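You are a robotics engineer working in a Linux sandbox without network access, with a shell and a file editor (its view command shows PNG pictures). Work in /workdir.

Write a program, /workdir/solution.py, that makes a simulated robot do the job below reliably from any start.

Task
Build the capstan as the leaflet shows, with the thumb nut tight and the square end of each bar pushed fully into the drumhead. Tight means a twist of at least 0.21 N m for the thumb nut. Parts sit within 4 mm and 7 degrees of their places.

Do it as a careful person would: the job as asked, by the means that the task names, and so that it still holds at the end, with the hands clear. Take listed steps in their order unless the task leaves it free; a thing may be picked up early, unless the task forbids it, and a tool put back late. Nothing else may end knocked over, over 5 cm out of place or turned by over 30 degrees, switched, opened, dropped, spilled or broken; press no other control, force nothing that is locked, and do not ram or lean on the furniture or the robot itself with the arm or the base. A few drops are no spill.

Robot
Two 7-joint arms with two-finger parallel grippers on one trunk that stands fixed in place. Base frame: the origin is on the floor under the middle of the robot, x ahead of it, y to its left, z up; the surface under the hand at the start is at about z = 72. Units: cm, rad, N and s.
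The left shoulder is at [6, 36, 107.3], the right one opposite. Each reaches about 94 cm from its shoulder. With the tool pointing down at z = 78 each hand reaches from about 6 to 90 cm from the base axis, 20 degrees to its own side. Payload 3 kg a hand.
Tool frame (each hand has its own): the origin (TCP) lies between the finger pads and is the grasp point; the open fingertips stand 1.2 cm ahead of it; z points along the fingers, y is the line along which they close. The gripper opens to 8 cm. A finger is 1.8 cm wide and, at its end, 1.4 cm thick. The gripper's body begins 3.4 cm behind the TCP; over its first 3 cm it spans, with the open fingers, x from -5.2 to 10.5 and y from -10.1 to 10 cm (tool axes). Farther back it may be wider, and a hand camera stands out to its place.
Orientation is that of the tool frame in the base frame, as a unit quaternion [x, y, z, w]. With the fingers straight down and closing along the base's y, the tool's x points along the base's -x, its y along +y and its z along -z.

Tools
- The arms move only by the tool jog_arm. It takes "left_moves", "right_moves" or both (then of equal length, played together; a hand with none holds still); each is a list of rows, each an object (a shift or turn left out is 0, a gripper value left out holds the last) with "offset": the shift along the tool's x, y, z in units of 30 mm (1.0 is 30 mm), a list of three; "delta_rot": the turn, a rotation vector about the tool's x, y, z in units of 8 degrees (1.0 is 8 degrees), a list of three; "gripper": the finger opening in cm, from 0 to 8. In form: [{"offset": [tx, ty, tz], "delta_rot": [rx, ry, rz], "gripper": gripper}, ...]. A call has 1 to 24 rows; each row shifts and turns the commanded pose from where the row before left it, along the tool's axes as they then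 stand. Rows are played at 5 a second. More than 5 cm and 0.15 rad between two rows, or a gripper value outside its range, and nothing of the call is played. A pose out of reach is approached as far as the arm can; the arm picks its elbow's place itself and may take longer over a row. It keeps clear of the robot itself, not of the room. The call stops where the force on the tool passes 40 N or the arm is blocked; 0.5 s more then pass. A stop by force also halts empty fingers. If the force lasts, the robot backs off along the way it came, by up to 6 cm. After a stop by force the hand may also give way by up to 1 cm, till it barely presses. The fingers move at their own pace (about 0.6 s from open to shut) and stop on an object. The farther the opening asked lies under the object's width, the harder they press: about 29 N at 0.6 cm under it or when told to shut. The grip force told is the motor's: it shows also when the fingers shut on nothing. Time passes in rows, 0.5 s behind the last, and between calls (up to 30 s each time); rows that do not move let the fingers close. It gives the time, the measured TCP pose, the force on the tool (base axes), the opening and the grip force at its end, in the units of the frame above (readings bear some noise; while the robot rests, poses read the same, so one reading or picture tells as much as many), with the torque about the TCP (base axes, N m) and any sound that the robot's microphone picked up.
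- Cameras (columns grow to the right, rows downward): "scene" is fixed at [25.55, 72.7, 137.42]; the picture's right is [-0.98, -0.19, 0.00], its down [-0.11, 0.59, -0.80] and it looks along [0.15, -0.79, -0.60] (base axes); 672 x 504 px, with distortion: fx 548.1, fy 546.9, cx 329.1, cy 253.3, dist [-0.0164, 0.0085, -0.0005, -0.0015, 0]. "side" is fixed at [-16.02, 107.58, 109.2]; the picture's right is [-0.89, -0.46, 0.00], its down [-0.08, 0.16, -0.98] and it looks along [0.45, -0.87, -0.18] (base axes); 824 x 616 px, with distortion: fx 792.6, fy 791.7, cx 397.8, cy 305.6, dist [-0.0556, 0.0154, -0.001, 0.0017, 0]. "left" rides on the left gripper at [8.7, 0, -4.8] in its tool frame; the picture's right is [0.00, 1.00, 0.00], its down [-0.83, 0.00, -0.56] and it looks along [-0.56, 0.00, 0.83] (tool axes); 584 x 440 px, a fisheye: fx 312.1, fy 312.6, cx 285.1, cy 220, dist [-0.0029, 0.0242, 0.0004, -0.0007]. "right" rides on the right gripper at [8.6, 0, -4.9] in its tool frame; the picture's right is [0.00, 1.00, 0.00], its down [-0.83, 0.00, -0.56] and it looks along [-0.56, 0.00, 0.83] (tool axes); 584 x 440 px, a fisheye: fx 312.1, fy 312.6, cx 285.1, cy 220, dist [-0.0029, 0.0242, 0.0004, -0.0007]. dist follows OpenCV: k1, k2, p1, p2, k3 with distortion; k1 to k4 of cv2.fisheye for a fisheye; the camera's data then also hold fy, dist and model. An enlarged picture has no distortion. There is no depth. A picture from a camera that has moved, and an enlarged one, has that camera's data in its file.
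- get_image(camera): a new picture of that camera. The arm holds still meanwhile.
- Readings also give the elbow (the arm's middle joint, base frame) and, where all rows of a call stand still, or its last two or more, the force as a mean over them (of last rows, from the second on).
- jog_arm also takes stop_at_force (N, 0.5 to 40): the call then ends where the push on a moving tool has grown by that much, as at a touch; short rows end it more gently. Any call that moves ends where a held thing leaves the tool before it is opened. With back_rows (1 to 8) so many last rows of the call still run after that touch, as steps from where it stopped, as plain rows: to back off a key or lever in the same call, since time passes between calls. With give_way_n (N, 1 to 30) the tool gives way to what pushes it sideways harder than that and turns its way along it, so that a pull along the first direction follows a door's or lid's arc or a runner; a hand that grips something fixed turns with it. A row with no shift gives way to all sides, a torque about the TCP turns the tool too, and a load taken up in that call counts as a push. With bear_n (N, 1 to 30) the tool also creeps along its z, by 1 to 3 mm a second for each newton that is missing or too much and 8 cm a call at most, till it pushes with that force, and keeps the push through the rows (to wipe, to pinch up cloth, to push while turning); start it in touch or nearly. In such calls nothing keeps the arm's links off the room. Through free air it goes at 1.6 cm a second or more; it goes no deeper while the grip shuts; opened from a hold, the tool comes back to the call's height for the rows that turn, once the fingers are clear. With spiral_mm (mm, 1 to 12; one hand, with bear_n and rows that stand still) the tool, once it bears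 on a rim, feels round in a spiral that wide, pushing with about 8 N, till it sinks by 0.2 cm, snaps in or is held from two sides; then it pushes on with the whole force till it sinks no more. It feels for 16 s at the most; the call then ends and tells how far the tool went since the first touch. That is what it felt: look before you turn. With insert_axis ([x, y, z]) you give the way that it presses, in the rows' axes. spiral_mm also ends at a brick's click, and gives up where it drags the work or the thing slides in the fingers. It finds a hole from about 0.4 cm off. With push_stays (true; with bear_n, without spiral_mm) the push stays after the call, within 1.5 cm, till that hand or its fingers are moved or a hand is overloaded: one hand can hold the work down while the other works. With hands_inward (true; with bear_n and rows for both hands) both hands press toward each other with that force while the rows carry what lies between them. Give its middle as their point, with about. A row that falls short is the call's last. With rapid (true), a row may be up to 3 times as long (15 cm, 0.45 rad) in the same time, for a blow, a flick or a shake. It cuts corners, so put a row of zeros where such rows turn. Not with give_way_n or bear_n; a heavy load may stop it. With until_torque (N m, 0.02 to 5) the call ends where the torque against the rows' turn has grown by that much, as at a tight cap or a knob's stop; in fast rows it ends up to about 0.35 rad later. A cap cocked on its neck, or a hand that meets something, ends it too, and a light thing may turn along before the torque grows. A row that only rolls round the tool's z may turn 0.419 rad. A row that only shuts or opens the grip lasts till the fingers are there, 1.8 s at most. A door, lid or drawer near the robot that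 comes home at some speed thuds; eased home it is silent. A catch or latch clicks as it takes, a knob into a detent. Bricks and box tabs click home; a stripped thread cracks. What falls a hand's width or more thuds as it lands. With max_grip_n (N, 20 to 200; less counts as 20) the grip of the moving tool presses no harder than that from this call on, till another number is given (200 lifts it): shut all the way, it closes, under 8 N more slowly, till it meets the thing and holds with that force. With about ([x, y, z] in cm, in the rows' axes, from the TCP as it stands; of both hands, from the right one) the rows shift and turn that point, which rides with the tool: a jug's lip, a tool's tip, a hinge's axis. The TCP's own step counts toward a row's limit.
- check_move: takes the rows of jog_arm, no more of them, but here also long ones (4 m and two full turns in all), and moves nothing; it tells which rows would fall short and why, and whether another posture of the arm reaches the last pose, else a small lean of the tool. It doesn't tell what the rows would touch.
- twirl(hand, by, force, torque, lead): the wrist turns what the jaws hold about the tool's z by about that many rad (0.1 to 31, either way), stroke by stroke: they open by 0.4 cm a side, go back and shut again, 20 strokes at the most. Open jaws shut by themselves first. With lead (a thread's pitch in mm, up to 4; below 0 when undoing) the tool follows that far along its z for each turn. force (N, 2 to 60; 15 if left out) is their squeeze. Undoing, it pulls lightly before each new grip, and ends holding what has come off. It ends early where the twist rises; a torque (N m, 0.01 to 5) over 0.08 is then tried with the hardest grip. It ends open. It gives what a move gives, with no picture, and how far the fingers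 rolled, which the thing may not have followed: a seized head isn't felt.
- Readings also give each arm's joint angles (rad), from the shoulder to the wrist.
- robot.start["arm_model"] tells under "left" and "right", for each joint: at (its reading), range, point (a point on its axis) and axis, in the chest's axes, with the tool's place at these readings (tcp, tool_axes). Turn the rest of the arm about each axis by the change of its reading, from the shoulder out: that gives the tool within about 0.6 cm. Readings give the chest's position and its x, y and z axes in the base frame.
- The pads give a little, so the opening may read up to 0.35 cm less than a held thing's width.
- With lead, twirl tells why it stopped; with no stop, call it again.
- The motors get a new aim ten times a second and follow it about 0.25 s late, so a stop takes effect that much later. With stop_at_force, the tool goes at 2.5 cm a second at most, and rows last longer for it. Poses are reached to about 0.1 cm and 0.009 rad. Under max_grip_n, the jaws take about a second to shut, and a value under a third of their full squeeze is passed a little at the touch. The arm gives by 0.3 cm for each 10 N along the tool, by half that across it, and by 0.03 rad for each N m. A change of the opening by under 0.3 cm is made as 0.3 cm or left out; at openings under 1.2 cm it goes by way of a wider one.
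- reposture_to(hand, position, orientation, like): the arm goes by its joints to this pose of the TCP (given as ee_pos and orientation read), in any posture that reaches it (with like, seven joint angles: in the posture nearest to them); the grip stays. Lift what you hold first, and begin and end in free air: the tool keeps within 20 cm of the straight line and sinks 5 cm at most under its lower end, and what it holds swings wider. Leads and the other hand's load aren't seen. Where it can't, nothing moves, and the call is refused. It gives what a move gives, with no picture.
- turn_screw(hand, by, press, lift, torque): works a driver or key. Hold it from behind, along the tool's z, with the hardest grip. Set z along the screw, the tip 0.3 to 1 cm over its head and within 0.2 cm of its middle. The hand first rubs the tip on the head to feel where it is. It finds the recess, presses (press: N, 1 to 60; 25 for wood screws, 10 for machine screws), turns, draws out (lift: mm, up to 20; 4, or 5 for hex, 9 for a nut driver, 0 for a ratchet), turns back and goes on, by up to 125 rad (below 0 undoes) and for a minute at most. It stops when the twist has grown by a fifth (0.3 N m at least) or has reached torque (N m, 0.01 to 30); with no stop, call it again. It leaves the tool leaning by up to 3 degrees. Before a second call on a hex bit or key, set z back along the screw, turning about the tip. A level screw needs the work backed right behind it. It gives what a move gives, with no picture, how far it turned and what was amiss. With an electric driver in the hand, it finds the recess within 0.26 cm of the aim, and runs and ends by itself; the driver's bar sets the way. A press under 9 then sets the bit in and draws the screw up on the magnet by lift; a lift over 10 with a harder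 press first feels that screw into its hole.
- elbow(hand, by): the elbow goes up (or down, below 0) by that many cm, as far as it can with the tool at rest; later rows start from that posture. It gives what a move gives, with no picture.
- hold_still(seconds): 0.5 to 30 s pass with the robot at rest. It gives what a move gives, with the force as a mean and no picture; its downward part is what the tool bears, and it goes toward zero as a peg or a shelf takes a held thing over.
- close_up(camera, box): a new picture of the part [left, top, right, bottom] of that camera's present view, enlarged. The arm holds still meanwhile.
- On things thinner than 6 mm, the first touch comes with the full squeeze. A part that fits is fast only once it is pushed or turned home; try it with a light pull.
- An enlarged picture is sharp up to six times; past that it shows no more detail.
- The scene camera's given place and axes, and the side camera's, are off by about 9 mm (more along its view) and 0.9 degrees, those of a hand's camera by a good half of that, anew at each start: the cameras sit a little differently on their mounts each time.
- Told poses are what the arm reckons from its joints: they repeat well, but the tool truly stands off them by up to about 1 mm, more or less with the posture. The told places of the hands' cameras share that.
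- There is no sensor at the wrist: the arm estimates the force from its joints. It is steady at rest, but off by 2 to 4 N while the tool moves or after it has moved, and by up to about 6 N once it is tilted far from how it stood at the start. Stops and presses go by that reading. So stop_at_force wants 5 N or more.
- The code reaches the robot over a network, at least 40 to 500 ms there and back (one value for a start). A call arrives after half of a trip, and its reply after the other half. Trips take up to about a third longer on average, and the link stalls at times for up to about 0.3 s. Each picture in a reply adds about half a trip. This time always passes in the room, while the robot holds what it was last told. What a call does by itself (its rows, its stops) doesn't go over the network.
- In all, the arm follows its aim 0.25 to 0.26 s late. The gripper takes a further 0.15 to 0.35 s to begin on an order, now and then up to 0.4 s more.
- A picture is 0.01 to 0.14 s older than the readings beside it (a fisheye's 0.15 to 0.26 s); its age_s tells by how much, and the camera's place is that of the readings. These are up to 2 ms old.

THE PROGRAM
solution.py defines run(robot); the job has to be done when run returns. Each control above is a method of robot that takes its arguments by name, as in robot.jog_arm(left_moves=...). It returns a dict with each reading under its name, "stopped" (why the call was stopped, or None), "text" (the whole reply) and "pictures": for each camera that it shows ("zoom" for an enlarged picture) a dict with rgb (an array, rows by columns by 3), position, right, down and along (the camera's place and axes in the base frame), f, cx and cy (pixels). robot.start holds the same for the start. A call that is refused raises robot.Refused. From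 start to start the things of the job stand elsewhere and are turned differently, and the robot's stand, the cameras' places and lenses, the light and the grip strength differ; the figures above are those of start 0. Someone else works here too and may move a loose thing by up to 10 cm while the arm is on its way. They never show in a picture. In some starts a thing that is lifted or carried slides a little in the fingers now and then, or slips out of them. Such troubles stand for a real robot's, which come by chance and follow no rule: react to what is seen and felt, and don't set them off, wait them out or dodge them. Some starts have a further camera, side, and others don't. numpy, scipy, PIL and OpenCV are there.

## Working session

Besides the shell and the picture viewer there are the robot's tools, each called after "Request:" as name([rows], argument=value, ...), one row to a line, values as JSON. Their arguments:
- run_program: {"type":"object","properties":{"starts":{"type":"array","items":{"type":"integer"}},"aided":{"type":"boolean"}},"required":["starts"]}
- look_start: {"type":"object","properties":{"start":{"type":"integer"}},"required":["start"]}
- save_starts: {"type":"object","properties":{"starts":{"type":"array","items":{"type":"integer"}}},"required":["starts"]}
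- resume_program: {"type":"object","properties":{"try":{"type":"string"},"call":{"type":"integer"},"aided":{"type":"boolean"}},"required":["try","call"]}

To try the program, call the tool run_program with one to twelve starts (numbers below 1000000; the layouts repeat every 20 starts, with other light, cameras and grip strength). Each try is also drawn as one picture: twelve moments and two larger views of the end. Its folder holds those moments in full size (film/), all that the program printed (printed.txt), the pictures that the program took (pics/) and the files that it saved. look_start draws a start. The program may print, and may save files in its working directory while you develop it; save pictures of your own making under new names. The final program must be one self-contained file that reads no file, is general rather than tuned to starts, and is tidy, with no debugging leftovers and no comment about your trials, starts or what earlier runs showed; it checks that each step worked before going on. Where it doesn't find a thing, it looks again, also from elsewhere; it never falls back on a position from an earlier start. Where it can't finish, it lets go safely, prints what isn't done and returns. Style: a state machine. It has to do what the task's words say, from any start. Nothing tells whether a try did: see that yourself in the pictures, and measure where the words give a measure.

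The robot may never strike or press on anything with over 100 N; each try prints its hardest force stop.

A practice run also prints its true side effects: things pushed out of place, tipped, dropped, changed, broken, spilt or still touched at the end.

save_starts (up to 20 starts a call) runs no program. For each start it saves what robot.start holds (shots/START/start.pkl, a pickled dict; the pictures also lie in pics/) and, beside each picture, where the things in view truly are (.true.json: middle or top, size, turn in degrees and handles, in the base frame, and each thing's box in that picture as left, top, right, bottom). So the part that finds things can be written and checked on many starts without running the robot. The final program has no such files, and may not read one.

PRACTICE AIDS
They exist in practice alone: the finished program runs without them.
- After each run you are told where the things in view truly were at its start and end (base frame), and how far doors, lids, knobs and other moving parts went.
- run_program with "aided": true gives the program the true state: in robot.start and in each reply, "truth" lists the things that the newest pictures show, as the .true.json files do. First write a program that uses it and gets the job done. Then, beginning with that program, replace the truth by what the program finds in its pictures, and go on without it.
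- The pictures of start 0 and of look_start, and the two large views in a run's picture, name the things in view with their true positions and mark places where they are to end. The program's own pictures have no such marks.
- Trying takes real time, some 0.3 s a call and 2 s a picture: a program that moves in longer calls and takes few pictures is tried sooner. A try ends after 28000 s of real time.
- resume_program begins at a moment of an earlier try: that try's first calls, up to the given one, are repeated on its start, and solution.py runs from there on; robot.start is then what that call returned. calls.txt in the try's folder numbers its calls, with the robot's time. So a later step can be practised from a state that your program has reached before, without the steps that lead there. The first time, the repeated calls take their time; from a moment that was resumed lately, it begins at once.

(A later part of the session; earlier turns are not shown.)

View /workdir/m1.png

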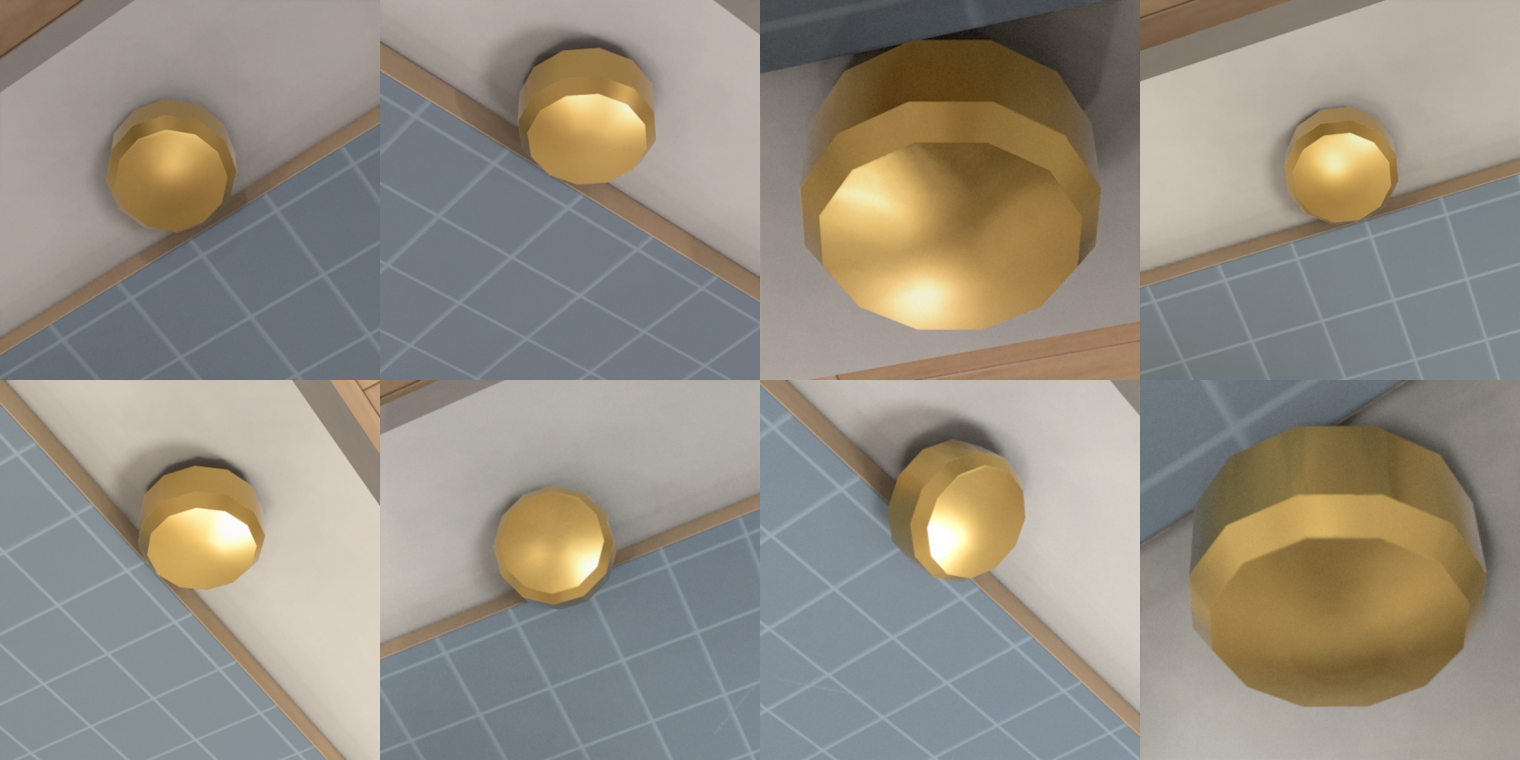

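```bash
cd /workdir/runs/; for s in 20 22 27 39; do n=$(grep -n "slipped" 029_start$s/log.txt | head -1 | cut -d: -f1); echo == $s; sed -n "$((n-8)),+60p" 029_start$s/log.txt | grep -v "look v" | grep -v "jog_a.*F.*w[678]\.\|repos.*w[678]\.\|  bar \[" | cut -c1-240; done
```

```text
== 20
  fit#79 NUT [78] share 0.60 at [39.24 31.1  72.87] d [ 0.04 -0.01  0.02] [ 0. -0.  0.]
    t431.0 #244 l jog_a 2  p[39.18 31.16 76.52] a[-5.8  0.4 -0.2] F[-0. -1.  0.] M[0.3  0.07 0.07] w4.08 j[10 15 -1 164 2 0 1] 
    t432.8 #245 l jog_a 5 {'stop_at_force': 10} p[39.18 31.15 74.27] a[-5.8  0.4 -0.2] F[ 0. -1.  1.] M[ 0.2   0.07 -0.05] w4.08 j[9 21 0 163 2 -4 1] 
    t434.3 #246 l jog_a 2  p[39.18 31.16 74.27] a[-5.8  0.4 -0.2] F[ 0. -1.  1.] M[ 0.21  0.1  -0.03] w2.68 j[10 21 0 163 2 -4 1] 
    t435.6 #247 l jog_a 3  p[39.2  31.1  76.25] a[-5.8  0.4 -0.2] F[ 1. -2. -1.] M[0.35 0.12 0.  ] w2.68 j[10 16 -1 164 2 -1 1] 
STATE carry t 435.6 call 247 real 480 cpu 48 thumb nut left 
    t436.9 #248 l jog_a 4  p[39.19 31.19 87.44] a[-5.8 -0.1 -0.3] F[ 0. -0. -0.] M[ 0.05 -0.05  0.07] w0.0 j[12 -12 -5 168 -2 24 4] ?
      TEXT left joints allow a turn about the tool's z of: [4.363, -2.793] | stopped in row 3 (left hand): the held thing left the tool; the commanded pose is now the measured one
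!! CARRY: the part has slipped out of the left hand
STATE recover t 436.9 call 248 real 482 cpu 48 thumb nut left 
    t438.5 #249 l jog_a 2  p[39.2  31.18 87.44] a[-6.  -0.1 -0.2] F[ 0. -1.  0.] M[0.07 0.01 0.05] w1.0 j[13 -12 -5 168 -2 24 4] 
    t439.8 #250 l jog_a 3  p[39.17 31.19 89.5 ] a[-5.8 -0.1 -0.2] F[ 0.  0. -1.] M[ 0.11  0.1  -0.03] w1.0 j[12 -16 -5 168 -3 28 4] 
  fit#80 BARREL [79] share 0.86 at [48.41 -0.14 72.87] d [-0.03  0.11 -0.02] [ 0. -0.  0.]
  fit#81 BARREL [80] share 0.83 at [48.32 -0.12 72.89] d [-0.02  0.21 -0.  ] [0.  0.  0.2]
STATE inspect t 449.6 call 256 real 489 cpu 48 thumb nut left 
  fit#82 BARREL [81, 82] share 0.78 at [48.45 -0.04 72.91] d [0.07 0.08 0.02] [ 0.  -0.   0.1]
  refit#83 NUT [81, 82] share 0.09 at [48.44 -0.01 83.82] d [0.02 0.   0.01] [0.2 0.3 0. ]
STATE survey t 459.0 call 261 real 495 cpu 49 thumb nut right 
  fit#84 BARREL [83] share 0.67 at [48.39 -0.15 72.89] d [-0.12  0.06 -0.02] [-0.  0.  0.]
  fit#85 BARREL [84] share 0.49 at [48.42 -0.09 72.85] d [-0.05  0.03 -0.06] [ 0. -0.  0.]
   drumhead []
   whelp []
   thumb nut [([39.0, 30.7, 74.3], 180, 0.0)]
STATE choose t 464.6 call 265 real 503 cpu 51 thumb nut right 
STATE measure t 468.9 call 266 real 504 cpu 51 thumb nut left [39.03 30.69 74.31]
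  locate fit#86 NUT [85, 86] share 0.72 at [38.92 30.95 72.91] d [0. 0. 0.] [0. 0. 0.]
   located NUT [38.91 30.95 73.7 ] yaw 8 up [ 0. -0.  1.]
STATE grasp t 475.7 call 271 real 512 cpu 53 thumb nut left 
   way 0.71 left [0.  0.  1.4] [-15.   0.   0.]
  fit#87 NUT [87, 85, 86] share 0.62 at [38.93 30.95 72.87] d [ 0.01 -0.   -0.04] [0.3 0.1 0.1]
  fit#88 NUT [87] share 0.57 at [38.95 30.95 72.88] d [ 0.02 -0.    0.01] [ 0. -0.  0.]
    t487.6 #276 l jog_a 2  p[38.97 30.95 76.5 ] a[-6.8  0.  -0.1] F[ 0. -2. -1.] M[ 0.37 -0.05  0.05] w4.08 j[10 15 0 165 5 0 -2] 
    t489.3 #277 l jog_a 5 {'stop_at_force': 10} p[39.   30.86 74.3 ] a[-6.8  0.   0. ] F[-1. -0.  1.] M[ 0.01 -0.06 -0.08] w4.08 j[9 21 1 163 5 -4 -2] 
    t490.9 #278 l jog_a 2  p[38.96 30.91 74.3 ] a[-7.2  0.  -0.1] F[-0. -1.  0.] M[ 0.09  0.04 -0.06] w2.68 j[9 21 1 163 5 -4 -2] 
    t492.4 #279 l jog_a 4  p[38.96 30.88 76.31] a[-7.2  0.  -0.1] F[ 0. -1. -2.] M[ 0.16 -0.03 -0.03] w2.68 j[10 16 0 165 5 0 -2] 
== 22
  fit#72 DRUMHEAD [73, 71, 72] share 0.90 at [51.04 22.49 72.94] d [ 0.   -0.    0.02] [-0.   0.1 -0.1]
  fit#73 DRUMHEAD [73] share 0.83 at [51.04 22.52 72.92] d [-0.    0.02 -0.01] [-0.  0.  0.]
    t423.8 #214 l jog_a 2  p[51.05 22.5  78.7 ] a[-30.4   0.1  -0.1] F[ 1. -2. -0.] M[ 0.16 -0.13 -0.07] w5.56 j[17 21 0 142 0 17 -14] 
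    t425.8 #215 l jog_a 5 {'stop_at_force': 10} p[51.08 22.49 76.52] a[-30.4   0.1  -0.1] F[ 0. -1.  2.] M[ 0.11 -0.08  0.12] w5.56 j[17 25 0 141 0 14 -14] 
    t428.4 #216 l jog_a 2  p[51.07 22.49 76.52] a[-30.4   0.1  -0.1] F[ 1. -1.  2.] M[ 0.1  -0.11  0.1 ] w4.14 j[17 25 0 141 0 14 -14] 
    t430.2 #217 l jog_a 3  p[51.   22.52 78.41] a[-30.4   0.1   0. ] F[-0. -2. -1.] M[ 0.27 -0.04 -0.15] w3.14 j[17 22 0 142 0 16 -14] ?
      TEXT left joints allow a turn about the tool's z of: [4.189, -3.142] | stopped in row 3 (left hand): the held thing left the tool; the commanded pose is now the measured one
!! GRASP: the part has slipped out of the left hand
STATE recover t 430.2 call 217 real 424 cpu 44 drumhead left 
    t432.1 #218 l jog_a 2  p[51.01 22.52 78.42] a[-30.4   0.1  -0.1] F[-0. -2. -1.] M[ 0.26 -0.05 -0.15] w4.17 j[17 22 0 142 0 16 -14] 
    t433.8 #219 l jog_a 3  p[51.   22.48 80.42] a[-30.4   0.1  -0.1] F[ 1. -0. -1.] M[ 0.05  0.06 -0.27] w4.17 j[17 18 0 142 0 19 -14] 
  fit#74 BARREL [74] share 0.82 at [64.05 -0.11 72.88] d [-0.07 -0.04  0.  ] [ 0.  0. -0.]
  fit#75 BARREL [75] share 0.87 at [63.94 -0.09 72.79] d [-0.05  0.07 -0.09] [ 0.  -0.   0.1]
STATE inspect t 446.3 call 225 real 433 cpu 44 drumhead left 
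  fit#76 BARREL [76, 77] share 0.87 at [64.01 -0.02 72.9 ] d [ 0.02 -0.01  0.02] [-0. -0.  0.]
  refit#77 DRUMHEAD [76, 77] share 0.01 at [64.04 -0.02 80.49] d [-0.   -0.03 -0.01] [ 0.3 -0.3 -0. ]
STATE survey t 458.6 call 230 real 442 cpu 46 drumhead right 
  fit#78 BARREL [78] share 0.81 at [64.04 -0.12 72.9 ] d [-0.1  -0.02 -0.  ] [-0.   0.  -0.1]
  fit#79 BARREL [79] share 0.62 at [64.04 -0.11 72.8 ] d [-0.09 -0.03 -0.1 ] [ 0. -0.  0.]
   drumhead [([51.2, 22.5, 74.6], 0, 1.0)]
   whelp []
   thumb nut [([62.3, 36.9, 74.1], 45, 0.8)]
STATE choose t 467.3 call 234 real 450 cpu 48 drumhead right 
STATE measure t 473.3 call 235 real 452 cpu 48 drumhead left [51.16 22.53 74.55]
  locate fit#80 DRUMHEAD [80, 81] share 0.94 at [50.97 22.46 72.92] d [0. 0. 0.] [0. 0. 0.]
   located DRUMHEAD [50.97 22.46 74.57] yaw -47 up [0. 0. 1.]
STATE grasp t 480.8 call 239 real 459 cpu 50 drumhead left 
   way 0.71 left [0.  0.  3.6] [30.  0.  0.]
  fit#81 DRUMHEAD [82, 80, 81] share 0.91 at [50.95 22.49 72.96] d [-0.03  0.01  0.04] [ 0.   0.1 -0.2]
  fit#82 DRUMHEAD [82] share 0.85 at [50.93 22.54 72.93] d [-0.06  0.01 -0.02] [-0.  0.  0.]
    t493.3 #243 l jog_a 2  p[50.87 22.54 78.76] a[-17.4   0.2  -0.4] F[ 1. -1.  1.] M[ 0.1  -0.07 -0.01] w5.57 j[15 21 2 142 -3 16 1] 
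    t495.2 #244 l jog_a 5 {'stop_at_force': 10} p[50.88 22.46 76.55] a[-17.4   0.2  -0.3] F[ 0. -1.  1.] M[ 0.09  0.03 -0.1 ] w5.57 j[17 25 0 141 -1 14 0] 
    t497.6 #245 l jog_a 2  p[50.87 22.47 76.55] a[-17.4   0.2  -0.4] F[ 0. -1.  1.] M[ 0.06  0.04 -0.09] w4.03 j[17 25 0 141 -1 14 0] 
    t499.4 #246 l jog_a 4  p[50.86 22.48 78.54] a[-17.4   0.2  -0.4] F[-0. -1. -2.] M[-0.03 -0.1  -0.26] w4.03 j[17 21 0 142 -1 16 0] 
STATE carry t 499.4 call 246 real 473 cpu 53 drumhead left 
    t501.2 #247 l jog_a 4  p[50.87 22.58 91.58] a[-17.4   0.2  -0.3] F[ 1. -0. -1.] M[ 0.09  0.11 -0.15] w4.03 j[16 1 1 143 0 35 0] 
== 27
    t255.2 #177 l jog_a 2  p[53.45 28.71 80.94] a[89.8 -0.1 -6.7] F[-0.  0. -1.] M[-0.05 -0.06  0.1 ] w2.21 j[12 19 -3 140 -15 23 113] 
    t256.8 #178 l jog_a 5 {'stop_at_force': 10} p[53.47 28.97 78.78] a[90.3 -0.1 -6.6] F[-1.  0.  1.] M[-0.08 -0.04  0.23] w2.21 j[19 23 -10 139 -8 20 109] 
    t258.3 #179 l jog_a 2  p[53.45 28.95 78.78] a[90.3 -0.1 -6.6] F[-1.  0.  1.] M[-0.08 -0.04  0.22] w0.76 j[19 23 -10 139 -8 20 109] 
    t259.5 #180 l jog_a 3  p[53.44 28.95 80.71] a[90.3 -0.1 -6.6] F[-0.  1. -2.] M[-0.08  0.01  0.11] w0.76 j[20 19 -10 140 -8 22 108] 
STATE carry t 259.5 call 180 real 284 cpu 32 whelp 1 left 
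    t260.9 #181 l jog_a 4  p[53.46 28.94 93.74] a[90.3 -0.2 -6.6] F[-0.  1. -2.] M[-0.19 -0.1   0.16] w0.76 j[21 1 -11 139 -10 41 107] 
    t265.0 #182 l repos 0  p[58.73 12.42 93.79] a[-60.4   0.1  -6.4] F[-1. -0. -1.] M[ 0.06 -0.06  0.02] w0.0 j[26 13 -2 125 7 38 -42] ?
      TEXT heard: thud | stopped (left hand): the held thing left the tool; the commanded pose is now the measured one
!! CARRY: the part has slipped out of the left hand
STATE recover t 265.0 call 182 real 291 cpu 32 whelp 1 left 
    t266.3 #183 l jog_a 2  p[58.71 12.53 93.83] a[-60.4   0.1  -6.4] F[-0. -0. -0.] M[ 0.06 -0.05 -0.01] w1.01 j[26 13 -2 125 7 38 -42] 
    t267.5 #184 l jog_a 3  p[58.56 12.73 95.81] a[-60.4   0.1  -6.4] F[-0. -1. -2.] M[ 0.05 -0.06  0.03] w1.01 j[26 10 -2 125 6 40 -42] 
  fit#54 BARREL [60] share 0.79 at [58.91  4.98 72.98] d [-0.04  0.12 -0.01] [0.  0.  0.1]
  fit#55 BARREL [61] share 0.84 at [58.91  4.96 72.9 ] d [-0.07  0.11 -0.09] [ 0.   0.  -0.1]
STATE inspect t 277.1 call 190 real 301 cpu 32 whelp 1 left 
  fit#56 BARREL [62, 63] share 0.80 at [59.    4.99 72.94] d [-0.03  0.03 -0.05] [ 0.1  0.1 -0. ]
  refit#57 WHELP [62, 63] share 0.00 at [58.99  6.81 74.54] d [-0.01  0.   -0.01] [-0.  -0.1  0. ]
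  refit#58 WHELP [62, 63] share 0.96 at [57.4   5.93 74.56] d [ 0.02 -0.02  0.01] [-0.  -0.  -0.1]
  refit#59 WHELP [62, 63] share 0.97 at [57.42  4.1  74.55] d [-0.02 -0.02  0.01] [ 0.1 -0.1 -0.1]
  refit#60 WHELP [62, 63] share 0.83 at [59.01  3.18 74.54] d [-0.02  0.01  0.  ] [ 0.2  0.1 -0.1]
  refit#61 WHELP [62, 63] share 1.00 at [60.58  4.1  74.55] d [-0.02  0.02  0.01] [-0.1 -0.   0. ]
  refit#62 WHELP [62, 63] share 1.00 at [60.58  5.93 74.55] d [0.01 0.02 0.01] [-0.2  0.   0.1]
STATE survey t 283.4 call 194 real 308 cpu 34 whelp 1 left 
  fit#63 BARREL [64] share 0.78 at [58.98  5.04 72.87] d [ 0.04  0.01 -0.07] [ 0.  -0.  -0.1]
  fit#64 BARREL [65] share 0.56 at [58.95  4.98 72.86] d [-0.02  0.05 -0.09] [ 0. -0. -0.]
   drumhead [([42.6, 29.7, 74.6], 0, 1.0)]
   whelp [([58.7, 13.0, 75.8], 120, 1.0)]
   thumb nut [([38.1, 13.9, 74.3], -90, 0.0)]
STATE choose t 289.4 call 198 real 315 cpu 36 whelp 1 left 
STATE measure t 294.1 call 199 real 317 cpu 36 whelp 1 left [58.65 13.   75.8 ]
  locate fit#65 WHELP [66, 67] share 0.99 at [59.24 11.91 72.9 ] d [0. 0. 0.] [0. 0. 0.]
   located WHELP [58.69 12.83 75.8 ] yaw 121 up [-0. -0.  1.]
STATE grasp t 299.8 call 203 real 323 cpu 38 whelp 1 left 
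   way 0.83 left [1.17 0.   5.8 ] [180.   0.  -6.]
    t303.1 #204 l jog_a 2  p[54.01  7.   91.  ] a[51.4  0.1 -8. ] F[-1.  0.  0.] M[-0.07  0.06  0.13] w4.26 j[34 15 -1 125 -12 40 93] 
    t307.1 #205 l repos 0  p[58.41 13.28 89.23] a[-59.    0.   -6.1] F[-1. -1. -0.] M[ 0.21 -0.16  0.07] w4.26 j[21 17 2 126 6 32 -41] 
    t308.2 #206 l jog_a 3  p[58.47 13.14 82.13] a[-58.9  -0.   -6.1] F[0. 1. 0.] M[-0.03 -0.07  0.15] w4.26 j[21 26 3 126 6 23 -41] 
  fit#66 WHELP [68, 66, 67] share 0.96 at [59.23 11.9  72.95] d [0.   0.01 0.05] [0.  0.  0.1]
  fit#67 WHELP [68] share 0.93 at [59.2  11.91 72.94] d [ 0.02  0.02 -0.01] [0. 0. 0.]
    t309.6 #208 l jog_a 2  p[58.51 13.09 80.91] a[-58.9  -0.   -6.1] F[ 1. -1.  0.] M[0.17 0.05 0.12] w2.16 j[21 28 3 125 6 22 -41] 
== 39
    t282.3 #179 l jog_a 2  p[63.51 18.08 80.9 ] a[89.7 -0.2 -6.1] F[-1. -0. -0.] M[-0.08 -0.01 -0.09] w2.17 j[27 33 -9 114 -2 35 111] 
    t283.9 #180 l jog_a 5 {'stop_at_force': 10} p[63.51 18.31 78.65] a[89.7 -0.2 -6.1] F[-1.  0.  2.] M[-0.05 -0.07 -0.08] w2.17 j[30 36 -12 113 2 33 108] 
    t285.4 #181 l jog_a 2  p[63.52 18.32 78.67] a[90.1 -0.3 -6.1] F[-1. -0.  2.] M[ 0.02 -0.08 -0.07] w0.77 j[30 36 -12 113 2 33 109] 
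    t286.7 #182 l jog_a 3  p[63.46 18.35 80.73] a[90.1 -0.3 -6.1] F[-0. -1.  0.] M[ 0.14 -0.01 -0.11] w0.77 j[30 34 -12 114 1 35 109] 
STATE carry t 286.7 call 182 real 305 cpu 35 whelp 5 left 
    t288.2 #183 l jog_a 4  p[63.5  18.35 93.58] a[90.1 -0.3 -6.1] F[-1. -1. -0.] M[ 0.03 -0.09 -0.06] w0.77 j[32 20 -14 114 -1 49 109] 
    t292.6 #184 l repos 0  p[69.31  7.98 94.07] a[-50.9  -0.1  -6.1] F[-0. -0.  0.] M[-0.03 -0.18 -0.07] w0.0 j[27 30 -4 97 7 48 -32] ?
      TEXT heard: thud | stopped (left hand): the held thing left the tool; the commanded pose is now the measured one
!! CARRY: the part has slipped out of the left hand
STATE recover t 292.6 call 184 real 314 cpu 35 whelp 5 left 
    t294.1 #185 l jog_a 2  p[69.31  7.99 94.07] a[-51.   -0.1  -6.2] F[-0. -0.  1.] M[-0.05 -0.2  -0.05] w0.99 j[27 30 -4 97 7 48 -32] 
    t295.4 #186 l jog_a 3  p[69.13  8.18 96.08] a[-50.9  -0.1  -6.1] F[ 0. -1.  1.] M[-0.03  0.01 -0.06] w0.99 j[27 28 -4 97 7 50 -32] 
  fit#56 BARREL [62] share 0.83 at [69.06 -0.09 72.91] d [-0.09 -0.04  0.02] [-0. -0. -0.]
  fit#57 BARREL [63] share 0.60 at [68.91 -0.01 72.83] d [-0.01  0.11 -0.07] [-0.  0.  0.]
STATE inspect t 305.2 call 192 real 322 cpu 35 whelp 5 left 
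  fit#58 BARREL [64, 65] share 0.83 at [69.1  -0.03 72.93] d [-0.02 -0.07  0.04] [-0.1 -0.   0.1]
  refit#59 WHELP [64, 65] share 0.78 at [69.09  1.82 74.53] d [0.01 0.01 0.  ] [-0.2  0.1  0. ]
  refit#60 WHELP [64, 65] share 0.95 at [67.52  0.89 74.54] d [-0.   -0.01  0.01] [-0.1  0.  -0.3]
  refit#61 WHELP [64, 65] share 0.98 at [67.53 -0.97 74.55] d [0.   0.02 0.02] [0.1 0.1 0.1]
  refit#62 WHELP [64, 65] share 0.80 at [69.12 -1.83 74.54] d [-0.02  0.02  0.01] [0.  0.  0.1]
  refit#63 WHELP [64, 65] share 0.00 at [70.68 -0.93 74.53] d [0. 0. 0.] [-0.  0.  0.]
  refit#64 WHELP [64, 65] share 0.98 at [70.7   0.92 74.54] d [0.03 0.01 0.01] [-0.1  0.1  0.1]
STATE survey t 315.4 call 197 real 331 cpu 36 whelp 5 right 
  fit#65 BARREL [66] share 0.79 at [69.04 -0.07 72.83] d [-0.05  0.06 -0.1 ] [-0.  0.  0.]
  fit#66 BARREL [67] share 0.95 at [69.   -0.1  72.97] d [-0.07  0.1   0.04] [-0.   0.  -0.1]
   drumhead []
   whelp [([69.6, 8.0, 75.8], 90, 1.0)]
   thumb nut []
STATE choose t 323.0 call 201 real 339 cpu 38 whelp 5 right 
STATE measure t 328.7 call 202 real 342 cpu 38 whelp 5 left [69.55  7.99 75.8 ]
  locate fit#67 WHELP [68, 69] share 0.98 at [70.13  7.41 72.9 ] d [0. 0. 0.] [0. 0. 0.]
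   located WHELP [69.39  8.2  75.8 ] yaw 133 up [-0. -0.  1.]
STATE grasp t 334.3 call 206 real 349 cpu 40 whelp 5 left 
   way 2.48 right [1.17 0.   5.8 ] [180.   0.  -6.]
    t341.2 #208 r jog_a 2  p[ 34.05 -35.99 105.96] a[-0.   0.   0.1] F[-2.  1. -2.] M[-0.06 -0.29 -0.04] w4.3 j[0 -51 0 163 0 68 0] 
    t345.0 #209 r repos 0  p[69.04  8.55 89.22] a[-46.7   0.1  -6.3] F[-2. -1. -2.] M[ 0.14 -0.4   0.04] w4.3 j[37 53 -1 64 -6 62 86] 
    t346.3 #210 r jog_a 3  p[69.04  8.49 82.07] a[-47.    0.1  -5.8] F[-0. -2. -1.] M[ 0.22 -0.05 -0.03] w4.3 j[37 59 -1 64 -6 57 87] 
  fit#68 WHELP [70, 68, 69] share 0.96 at [70.13  7.41 72.94] d [-0.01 -0.01  0.04] [-0.   0.   0.2]
```

```bash
cd /workdir/runs/; grep -n "BARREL \[" 029_start20/log.txt | awk '{print $1,$5,$6,$7,$8,$9,$10,$11,$12,$13}' | sed -n '1,60p' | awk 'NR%3==0'; n=$(grep -n "STATE measure.*drumhead" 029_start20/log.txt | head -1 | cut -d: -f1); sed -n "$n,+62p" 029_start20/log.txt | grep -v "look v" | cut -c1-240
```

```text
8: share 0.87 at [49.11 -0.32 72.81] d [-0.16 0.26
44: share 0.85 at [48.91 -0.05 72.91] d [-0.01 0.15
99: share 0.74 at [49.04 -0.05 72.89] d [-0.01 -0.02
145: share 0.74 at [49.03 -0.03 72.9 ] d [
191: share 0.73 at [49.06 -0.03 72.93] d [-0.02 -0.03
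237: share 0.75 at [49.02 -0.03 72.89] d [ 0.01
287: share 0.75 at [49.02 -0.02 72.89] d [-0.02 0.03
331: share 0.76 at [49.05 0.02 72.87] d [ 0.04
355: 68] share 0.81 at [49.02 0. 72.91] d [0.01
443: share 0.86 at [48.41 -0.14 72.87] d [-0.03 0.11
459: share 0.67 at [48.39 -0.15 72.89] d [-0.12 0.06
517: share 0.70 at [48.38 -0.1 72.84] d [ 0.05
545: share 0.63 at [48.39 -0.1 72.85] d [-0.08 0.04
560: share 0.79 at [48.36 -0.04 72.95] d [-0.03 0.08
573: share 0.80 at [48.35 -0.09 72.95] d [-0.08 0.09
596: share 0.63 at [48.4 -0.03 72.9 ] d [-0.02
609: share 0.62 at [48.41 -0. 72.9 ] d [
STATE measure t 349.8 call 209 real 378 cpu 37 drumhead left [31.95  3.2  74.55]
    t352.1 #210 l repos 0  p[30.61  5.67 90.58] a[-51.9   0.2   8.3] F[-0.  0.  0.] M[ 0.09 -0.15 -0.06] w7.96 j[48 -6 3 152 0 42 -1] 
    t356.0 #212 l repos 0  p[25.23  0.83 89.2 ] a[23.4  0.3 -8. ] F[ 1. -0. -1.] M[0.21 0.08 0.17] w7.96 j[53 -5 10 156 -15 30 99] 
  locate fit#69 DRUMHEAD [69, 70] share 0.94 at [31.83  3.08 72.92] d [0. 0. 0.] [0. 0. 0.]
   located DRUMHEAD [31.82  3.08 74.57] yaw 0 up [0. 0. 1.]
STATE grasp t 356.0 call 213 real 385 cpu 39 drumhead left 
   way 0.19 left [0.  0.  3.6] [-60.   0.   0.]
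    t362.9 #214 l repos 0  p[31.76  3.1  89.2 ] a[-59.3   0.2   0.1] F[ 0. -0. -0.] M[ 0.14 -0.06  0.09] w7.96 j[52 -3 0 153 0 30 -7] 
    t364.5 #215 l jog_a 4  p[31.86  3.07 79.93] a[-59.8   0.2  -0.1] F[ 0. -2. -0.] M[0.3  0.06 0.14] w7.96 j[51 14 0 152 -1 14 -7] 
  fit#70 DRUMHEAD [71, 69, 70] share 0.90 at [31.82  3.08 72.89] d [-0.01 -0.   -0.03] [-0.1 -0.  -0.1]
  fit#71 DRUMHEAD [71] share 0.84 at [31.8   3.08 72.88] d [-0.02  0.   -0.01] [-0.  0. -0.]
    t366.7 #217 l jog_a 2  p[31.82  3.08 78.65] a[-59.8   0.2  -0.1] F[ 1. -1. -0.] M[0.21 0.19 0.  ] w5.56 j[51 17 0 151 -1 12 -7] 
    t368.4 #218 l jog_a 5 {'stop_at_force': 10} p[31.83  3.04 76.46] a[-59.8   0.2  -0.1] F[ 0. -1. -1.] M[0.11 0.11 0.1 ] w5.56 j[52 21 0 150 -1 8 -7] 
    t370.4 #219 l jog_a 2  p[31.81  3.07 76.46] a[-59.7   0.2  -0.6] F[-0. -2. -0.] M[0.19 0.1  0.05] w4.16 j[52 21 0 151 -1 8 -7] 
    t371.9 #220 l jog_a 4  p[31.82  3.07 78.46] a[-59.7   0.2  -0.6] F[-1. -1. -1.] M[ 0.24 -0.01  0.07] w4.16 j[51 17 0 152 -1 11 -7] 
STATE carry t 371.9 call 220 real 398 cpu 41 drumhead left 
    t373.5 #221 l jog_a 4  p[31.79  3.12 91.48] a[-59.7   0.2  -0.6] F[-0. -1. -1.] M[ 0.22 -0.03  0.  ] w4.16 j[50 -6 2 153 0 33 -8] 
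    t375.8 #222 l repos 0  p[55.15 -3.49 91.49] a[-30.1   0.1   0.1] F[ 0. -1. -2.] M[ 0.16  0.09 -0.08] w4.16 j[38 25 1 109 0 47 9] 
  refit#72 DRUMHEAD [72] share 0.64 at [55.11 -3.46 87.92] d [ 0.03 -0.01  0.  ] [ 0.6  0.3 -0. ]
   hold [-0.02  0.03  0.03] [0.4 0.2 0.1]
  fit#73 BARREL [73] share 0.89 at [49.1  -0.01 72.88] d [-0.01 -0.08 -0.03] [-0.  0. -0.]
STATE seat_drumhead t 375.8 call 224 real 405 cpu 43 drumhead left 
   holes (np.float64(26.75), np.float64(0.08783489588086746))
    t379.5 #225 l jog_a 5  p[48.97 -0.02 89.56] a[-56.6   0.1  -0.6] F[ 0. -1. -2.] M[ 0.21 -0.08 -0.03] w4.16 j[35 17 5 125 -2 38 -15] 
  refit#74 DRUMHEAD [74] share 0.78 at [48.97 -0.01 85.99] d [-0.    0.01  0.01] [0. 0. 0.]
   hold [-0.03  0.04  0.03] [ 0.5  0.2 26.9]
    t382.3 #227 l jog_a 2  p[49.07  0.03 88.44] a[-56.6   0.1  -0.6] F[ 0. -1. -1.] M[ 0.31  0.02 -0.03] w4.16 j[34 18 5 125 -3 36 -15] 
    t386.4 #228 l jog_a 22 {'stop_at_force': 10} p[49.11 -0.04 85.39] a[-56.6   0.1  -0.6] F[ 0. -2.  0.] M[ 0.31  0.07 -0.01] w4.16 j[35 22 5 125 -3 33 -14] stopped in row 17 (left hand): TOUCH
   gap [-0.03 -0.02  1.34]
    t388.1 #229 l jog_a 7 {'stop_at_force': 14} p[49.11 -0.04 85.32] a[-57.1   0.   -0.5] F[ 0. -2. -1.] M[0.23 0.1  0.03] w4.16 j[34 22 5 125 -3 33 -15] stopped in row 5 (left hand): TOUCH
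   gap [-0.03 -0.02  1.27]
    t406.2 #230 l jog_a 2 {'bear_n': 12 'spiral_mm': 3 'insert_axis': [0.01 -0.0 1.0]} p[48.46 -0.02 83.99] a[-57.1  -0.1  -0.6] F[-4. -3.  6.] M[0.38 0.31 0.03] w4.12 j[34 23 6 126 -4 31 -14] 
      TEXT left joints allow a turn about the tool's z of: [4.014, -2.967] | the left tool went since the first touch: [-0.59, 0.02, -0.08]
    t407.9 #231 l jog_a 2  p[48.45 -0.02 84.  ] a[-57.1  -0.   -0.7] F[ 0. -1.  0.] M[0.33 0.11 0.  ] w5.92 j[34 23 6 126 -4 30 -14] 
    t409.4 #232 l jog_a 4  p[48.53  0.18 86.11] a[-57.1  -0.   -0.7] F[ 1.  0. -0.] M[ 0.11  0.19 -0.07] w5.92 j[34 20 6 127 -4 33 -14] 
STATE check t 409.4 call 232 real 459 cpu 44 drumhead left 
    t411.1 #233 l jog_a 2  p[48.54  0.19 89.18] a[-57.1  -0.   -0.7] F[ 0. -1. -0.] M[0.18 0.08 0.11] w8.0 j[33 16 7 127 -3 37 -15] 
  fit#75 BARREL [75] share 0.74 at [48.52 -0.11 72.89] d [-0.1   0.58  0.01] [ 0.   0.  -1.5]
  refit#76 DRUMHEAD [75] share 0.90 at [48.54 -0.07 80.5 ] d [ 0.03 -0.03  0.01] [-0.2  0.4  0.1]
STATE choose t 411.1 call 234 real 461 cpu 45 drumhead left 
STATE measure t 411.1 call 234 real 461 cpu 45 thumb nut left [39.28 30.9  74.31]
    t413.8 #235 l repos 0  p[41.37 31.15 90.48] a[-8.6 -0.5 24.7] F[ 0. -2.  0.] M[0.24 0.06 0.04] w8.0 j[17 -2 -9 146 0 61 -1] 
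    t417.8 #237 l repos 0  p[38.33 23.9  89.17] a[86.3  0.  -7.9] F[ 1. -1. -0.] M[0.26 0.03 0.07] w8.0 j[2 -14 22 164 -4 31 114] 
    t418.9 #238 l jog_a 2  p[38.37 23.82 88.99] a[86.1  0.  -7.9] F[ 1. -1. -0.] M[0.26 0.07 0.13] w8.0 j[2 -13 23 164 -5 31 114] 
  locate fit#77 NUT [76, 77] share 0.70 at [39.17 31.1  72.91] d [0. 0. 0.] [0. 0. 0.]
   located NUT [39.16 31.1  73.7 ] yaw 9 up [ 0.01 -0.    1.  ]
STATE grasp t 418.9 call 239 real 469 cpu 47 thumb nut left 
   way 0.21 left [0.  0.  1.4] [-15.   0.   0.]
    t423.5 #240 l jog_a 2  p[38.36 23.83 89.18] a[86.1  0.  -7.9] F[ 0. -0. -1.] M[0.22 0.06 0.02] w6.2 j[2 -14 23 164 -4 31 114] 
    t427.1 #241 l repos 0  p[39.14 31.08 89.12] a[-6.4 -0.1 -0.5] F[-1. -1. -1.] M[ 0.18 -0.06 -0.02] w6.2 j[9 -16 -1 168 0 27 2] 
    t428.6 #242 l jog_a 4  p[39.19 31.13 77.78] a[-6.3 -0.1 -0.6] F[-0. -0. -0.] M[0.19 0.03 0.03] w6.2 j[9 12 0 166 2 2 0] 
  fit#78 NUT [78, 76, 77] share 0.63 at [39.19 31.1  72.85] d [ 0.03 -0.   -0.06] [0.3 0.  0.2]
  fit#79 NUT [78] share 0.60 at [39.24 31.1  72.87] d [ 0.04 -0.01  0.02] [ 0. -0.  0.]
```

```bash
cd /workdir; cat src/a_geometry.py | sed -n 1,268p
```

```text
from copy import copy
from enum import Enum, auto
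from functools import cached_property, lru_cache

import cv2
import numpy as np
from scipy import ndimage
from scipy.optimize import least_squares, linear_sum_assignment
from scipy.spatial import ConvexHull, cKDTree
from scipy.spatial.transform import Rotation

# ----------------------------------------------------------------------------
# Poses (4 x 4 matrices, cm) and cameras
# ----------------------------------------------------------------------------

X, Y, Z = np.eye(3)


def pose(position=(0, 0, 0), rotation=None):
    matrix = np.eye(4)
    matrix[:3, 3] = position
    if rotation is not None:
        matrix[:3, :3] = rotation
    return matrix


def shift(x=0.0, y=0.0, z=0.0):
    return pose((x, y, z))


def turn(axis, degrees):
    return pose(rotation=Rotation.from_rotvec(np.radians(degrees) * axis).as_matrix())


def twist(step):
    """The pose given by a shift (cm) and a rotation vector (rad)."""
    return pose(step[:3], Rotation.from_rotvec(step[3:]).as_matrix())


def untwist(matrix):
    return np.r_[matrix[:3, 3], Rotation.from_matrix(matrix[:3, :3]).as_rotvec()]


def inverse(matrix):
    return pose(-matrix[:3, :3].T @ matrix[:3, 3], matrix[:3, :3].T)


def carry(matrix, points):
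    return np.asarray(points, float) @ matrix[:3, :3].T + matrix[:3, 3]


def unit(vectors):
    vectors = np.asarray(vectors, float)
    return vectors / np.maximum(np.linalg.norm(vectors, axis=-1, keepdims=True), 1e-12)


def wrap(degrees, period=360.0):
    return (degrees + period / 2) % period - period / 2


def heading(vector):
    return np.degrees(np.arctan2(vector[1], vector[0]))


def angle_between(a, b):
    return np.degrees(np.arccos(np.clip(unit(a) @ unit(b), -1, 1)))


def turn_between(a, b):
    return np.degrees(np.linalg.norm(untwist(inverse(a) @ b)[3:]))


def frame(position, z_axis, x_hint):
    """A pose with the given z axis and its x axis as near to x_hint as may be."""
    z_axis = unit(z_axis)
    y_axis = unit(np.cross(z_axis, x_hint))
    return pose(position, np.column_stack([np.cross(y_axis, z_axis), y_axis, z_axis]))


class View:
    """A picture with its lens and the place of its camera."""

    def __init__(self, picture):
        self.rgb = np.asarray(picture["rgb"], np.float32)
        self.height, self.width = self.rgb.shape[:2]
        axes = np.column_stack([picture["right"], picture["down"], picture["along"]])
        self.pose = pose(picture["position"], Rotation.from_matrix(axes).as_matrix())
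        self.focal = np.array([picture["f"], picture.get("fy", picture["f"])], float)
        self.centre = np.array([picture["cx"], picture["cy"]], float)
        self.fisheye = picture.get("model") == "fisheye"
        self.dist = np.array(picture.get("dist", np.zeros(5)), float)
        self.smooth = cv2.GaussianBlur(self.rgb, (0, 0), 0.8)

    @property
    def eye(self):
        return self.pose[:3, 3]

    def lens(self, q):
        """Pixels of points given in the camera's own frame."""
        k = self.dist
        if self.fisheye:
            r = np.maximum(np.hypot(q[..., 0], q[..., 1]), 1e-9)
            a = np.arctan2(r, q[..., 2])
            bent = a * (1 + k[0] * a**2 + k[1] * a**4 + k[2] * a**6 + k[3] * a**8)
            return q[..., :2] * (bent / r)[..., None] * self.focal + self.centre
        flat = q[..., :2] / np.maximum(q[..., 2:], 1e-3)
        if k.any():
            x, y = flat[..., 0], flat[..., 1]
            r2 = np.minimum(x * x + y * y, 2.0)
            gain = 1 + k[0] * r2 + k[1] * r2**2 + k[4] * r2**3
            flat = np.stack([x * gain + 2 * k[2] * x * y + k[3] * (r2 + 2 * x * x),
                             y * gain + 2 * k[3] * x * y + k[2] * (r2 + 2 * y * y)], -1)
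        return flat * self.focal + self.centre

    def project(self, points):
        return self.lens(carry(inverse(self.pose), points))

    def rays(self, pixels):
        """Unit directions in the base frame through the given pixels."""
        pixels = np.asarray(pixels, float)
        flat = (pixels - self.centre) / self.focal
        for _ in range(8 if self.dist.any() else 1):
            if self.fisheye:
                a = np.linalg.norm(flat, axis=-1, keepdims=True)
                q = np.concatenate([flat * np.sinc(a / np.pi), np.cos(a)], -1)
            else:
                q = np.concatenate([flat, np.ones_like(flat[..., :1])], -1)
            flat = flat + (pixels - self.lens(q)) / self.focal
        return unit(q) @ self.pose[:3, :3].T

    def on_level(self, pixels, z):
        """Where the rays through the pixels meet the level plane at height z."""
        rays = self.rays(pixels)
        return self.eye + rays * ((z - self.eye[2]) / np.minimum(rays[..., 2:], -1e-3))

    def shows(self, pixels, margin=2):
        return ((pixels[..., 0] >= margin) & (pixels[..., 0] < self.width - margin)
                & (pixels[..., 1] >= margin) & (pixels[..., 1] < self.height - margin))

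    def colours(self, pixels):
        flat = pixels.reshape(-1, 2).T[::-1]
        planes = [ndimage.map_coordinates(self.smooth[..., c], flat, order=1, mode="nearest")
                  for c in range(3)]
        return np.stack(planes, -1).reshape(pixels.shape[:-1] + (3,))


# ----------------------------------------------------------------------------
# Shapes: unions of convex solids
# ----------------------------------------------------------------------------

class Solid:
    """A convex solid of one material."""

    def __init__(self, points, material):
        self.points = np.asarray(points, float)
        self.material = material
        hull = ConvexHull(self.points)
        self.planes, face = np.unique(np.round(hull.equations, 5) + 0.0, axis=0, return_inverse=True)
        face = face.ravel()
        edges = [(*np.delete(corners, k), face[i], face[j])
                 for i, (corners, neighbours) in enumerate(zip(hull.simplices, hull.neighbors))
                 for k, j in enumerate(neighbours) if j > i and face[i] != face[j]]
        self.edges = np.array(edges)
        self.middle = self.points.mean(0)
        self.radius = np.linalg.norm(self.points - self.middle, axis=1).max()

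    @cached_property
    def wire(self):
        """Points along the edges, about half a centimetre apart."""
        ends = self.points[self.edges[:, :2]]
        points = np.concatenate([np.linspace(a, b, int(2 * np.linalg.norm(b - a)) + 2) for a, b in ends])
        return points[np.unique(np.round(points / 0.3), axis=0, return_index=True)[1]]

    def distance(self, points):
        """Roughly how far the nearest of the points is outside the solid; below 0 inside."""
        return np.min(np.max(points @ self.planes[:, :3].T + self.planes[:, 3], axis=1))

    def hit(self, eye, rays):
        """Distance along each ray to the solid (inf where it misses) and the face that it meets."""
        distance, face = np.full(len(rays), np.inf), np.zeros(len(rays), int)
        offset = self.middle - eye
        near = offset @ offset - (rays @ offset) ** 2 < self.radius**2
        if near.any():
            slope = rays[near] @ self.planes[:, :3].T
            gap = self.planes[:, :3] @ eye + self.planes[:, 3]
            reach = -gap / np.where(np.abs(slope) < 1e-9, 1e-9, slope)
            entries = np.where(slope <= -1e-9, reach, -np.inf)
            enter, leave = entries.max(1), np.where(slope > -1e-9, reach, np.inf).min(1)
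            distance[near], face[near] = np.where((enter < leave) & (enter > 0), enter, np.inf), entries.argmax(1)
        return distance, face

    def outline(self, eye, up, spacing):
        """Points and tangents of the outline seen from eye, and of creases between top and sides."""
        front = (self.planes[:, :3] @ eye + self.planes[:, 3] > 0)[self.edges[:, 2:]]
        rise = (self.planes[:, :3] @ up)[self.edges[:, 2:]]
        rim = self.edges[(front.sum(1) == 1) | (front.all(1) & (np.ptp(rise, axis=1) > 0.42))]
        start = self.points[rim[:, 0]]
        span = self.points[rim[:, 1]] - start
        seen = np.linalg.norm(np.cross(span, unit(start - eye)), axis=1)
        ends = np.cumsum(seen)
        marks = np.arange(spacing / 2, ends[-1], spacing) if len(rim) else np.zeros(0)
        which = np.searchsorted(ends, marks)
        share = 1 - (ends[which] - marks) / seen[which]
        return start[which] + span[which] * share[:, None], unit(span[which])


def box(xs, ys, zs, material):
    return Solid([(x, y, z) for x in xs for y in ys for z in zs], material)


def lathe(profile, material, sides=48, phase=0.0, place=np.eye(4)):
    """A convex solid round the z axis from (radius, height) pairs."""
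    angles = np.radians(phase + np.arange(sides) * 360 / sides)
    points = [(r * np.cos(a), r * np.sin(a), z) for r, z in profile for a in angles]
    return Solid(carry(place, points), material)


def slab(profile, thickness, material):
    """A convex plate in the x-z plane from its (x, z) corners."""
    return Solid([(x, y, z) for x, z in profile for y in (-thickness / 2, thickness / 2)], material)


class Body:
    """A shape at a pose."""

    def __init__(self, shape, place):
        self.shape, self.pose = shape, place

    @property
    def position(self):
        return self.pose[:3, 3]

    @property
    def points(self):
        return carry(self.pose, np.concatenate([solid.points for solid in self.shape]))

    @property
    def middle(self):
        points = np.concatenate([solid.points for solid in self.shape])
        return carry(self.pose, (points.min(0) + points.max(0)) / 2)


def cast(bodies, eye, rays):
    """For the first surface on each ray: distance, material, index of its body and how far it faces up."""
    distance, rise = np.full(len(rays), np.inf), np.ones(len(rays))
    material, owner = np.full(len(rays), "mat", object), np.full(len(rays), -1)
    for index, body in enumerate(bodies):
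        own_eye, own_rays = carry(inverse(body.pose), eye), rays @ body.pose[:3, :3]
        for solid in body.shape:
            reach, face = solid.hit(own_eye, own_rays)
            nearer = reach < distance
            distance[nearer], material[nearer], owner[nearer] = reach[nearer], solid.material, index
            rise[nearer] = solid.planes[face[nearer], :3] @ body.pose[2, :3]
    return distance, material, owner, rise


def clearance(body, others, enough=1.0):
    """The least gap between the body and the others, if it is under enough."""
    least = enough
    for other in others:
        there = inverse(other.pose) @ body.pose
        for own in body.shape:
            middle = carry(there, own.middle)
            for solid in other.shape:
                if solid.distance(middle[None]) < own.radius + least:
                    least = min(least, solid.distance(carry(there, own.wire)),
                                own.distance(carry(inverse(there), solid.wire)))
    return least
```

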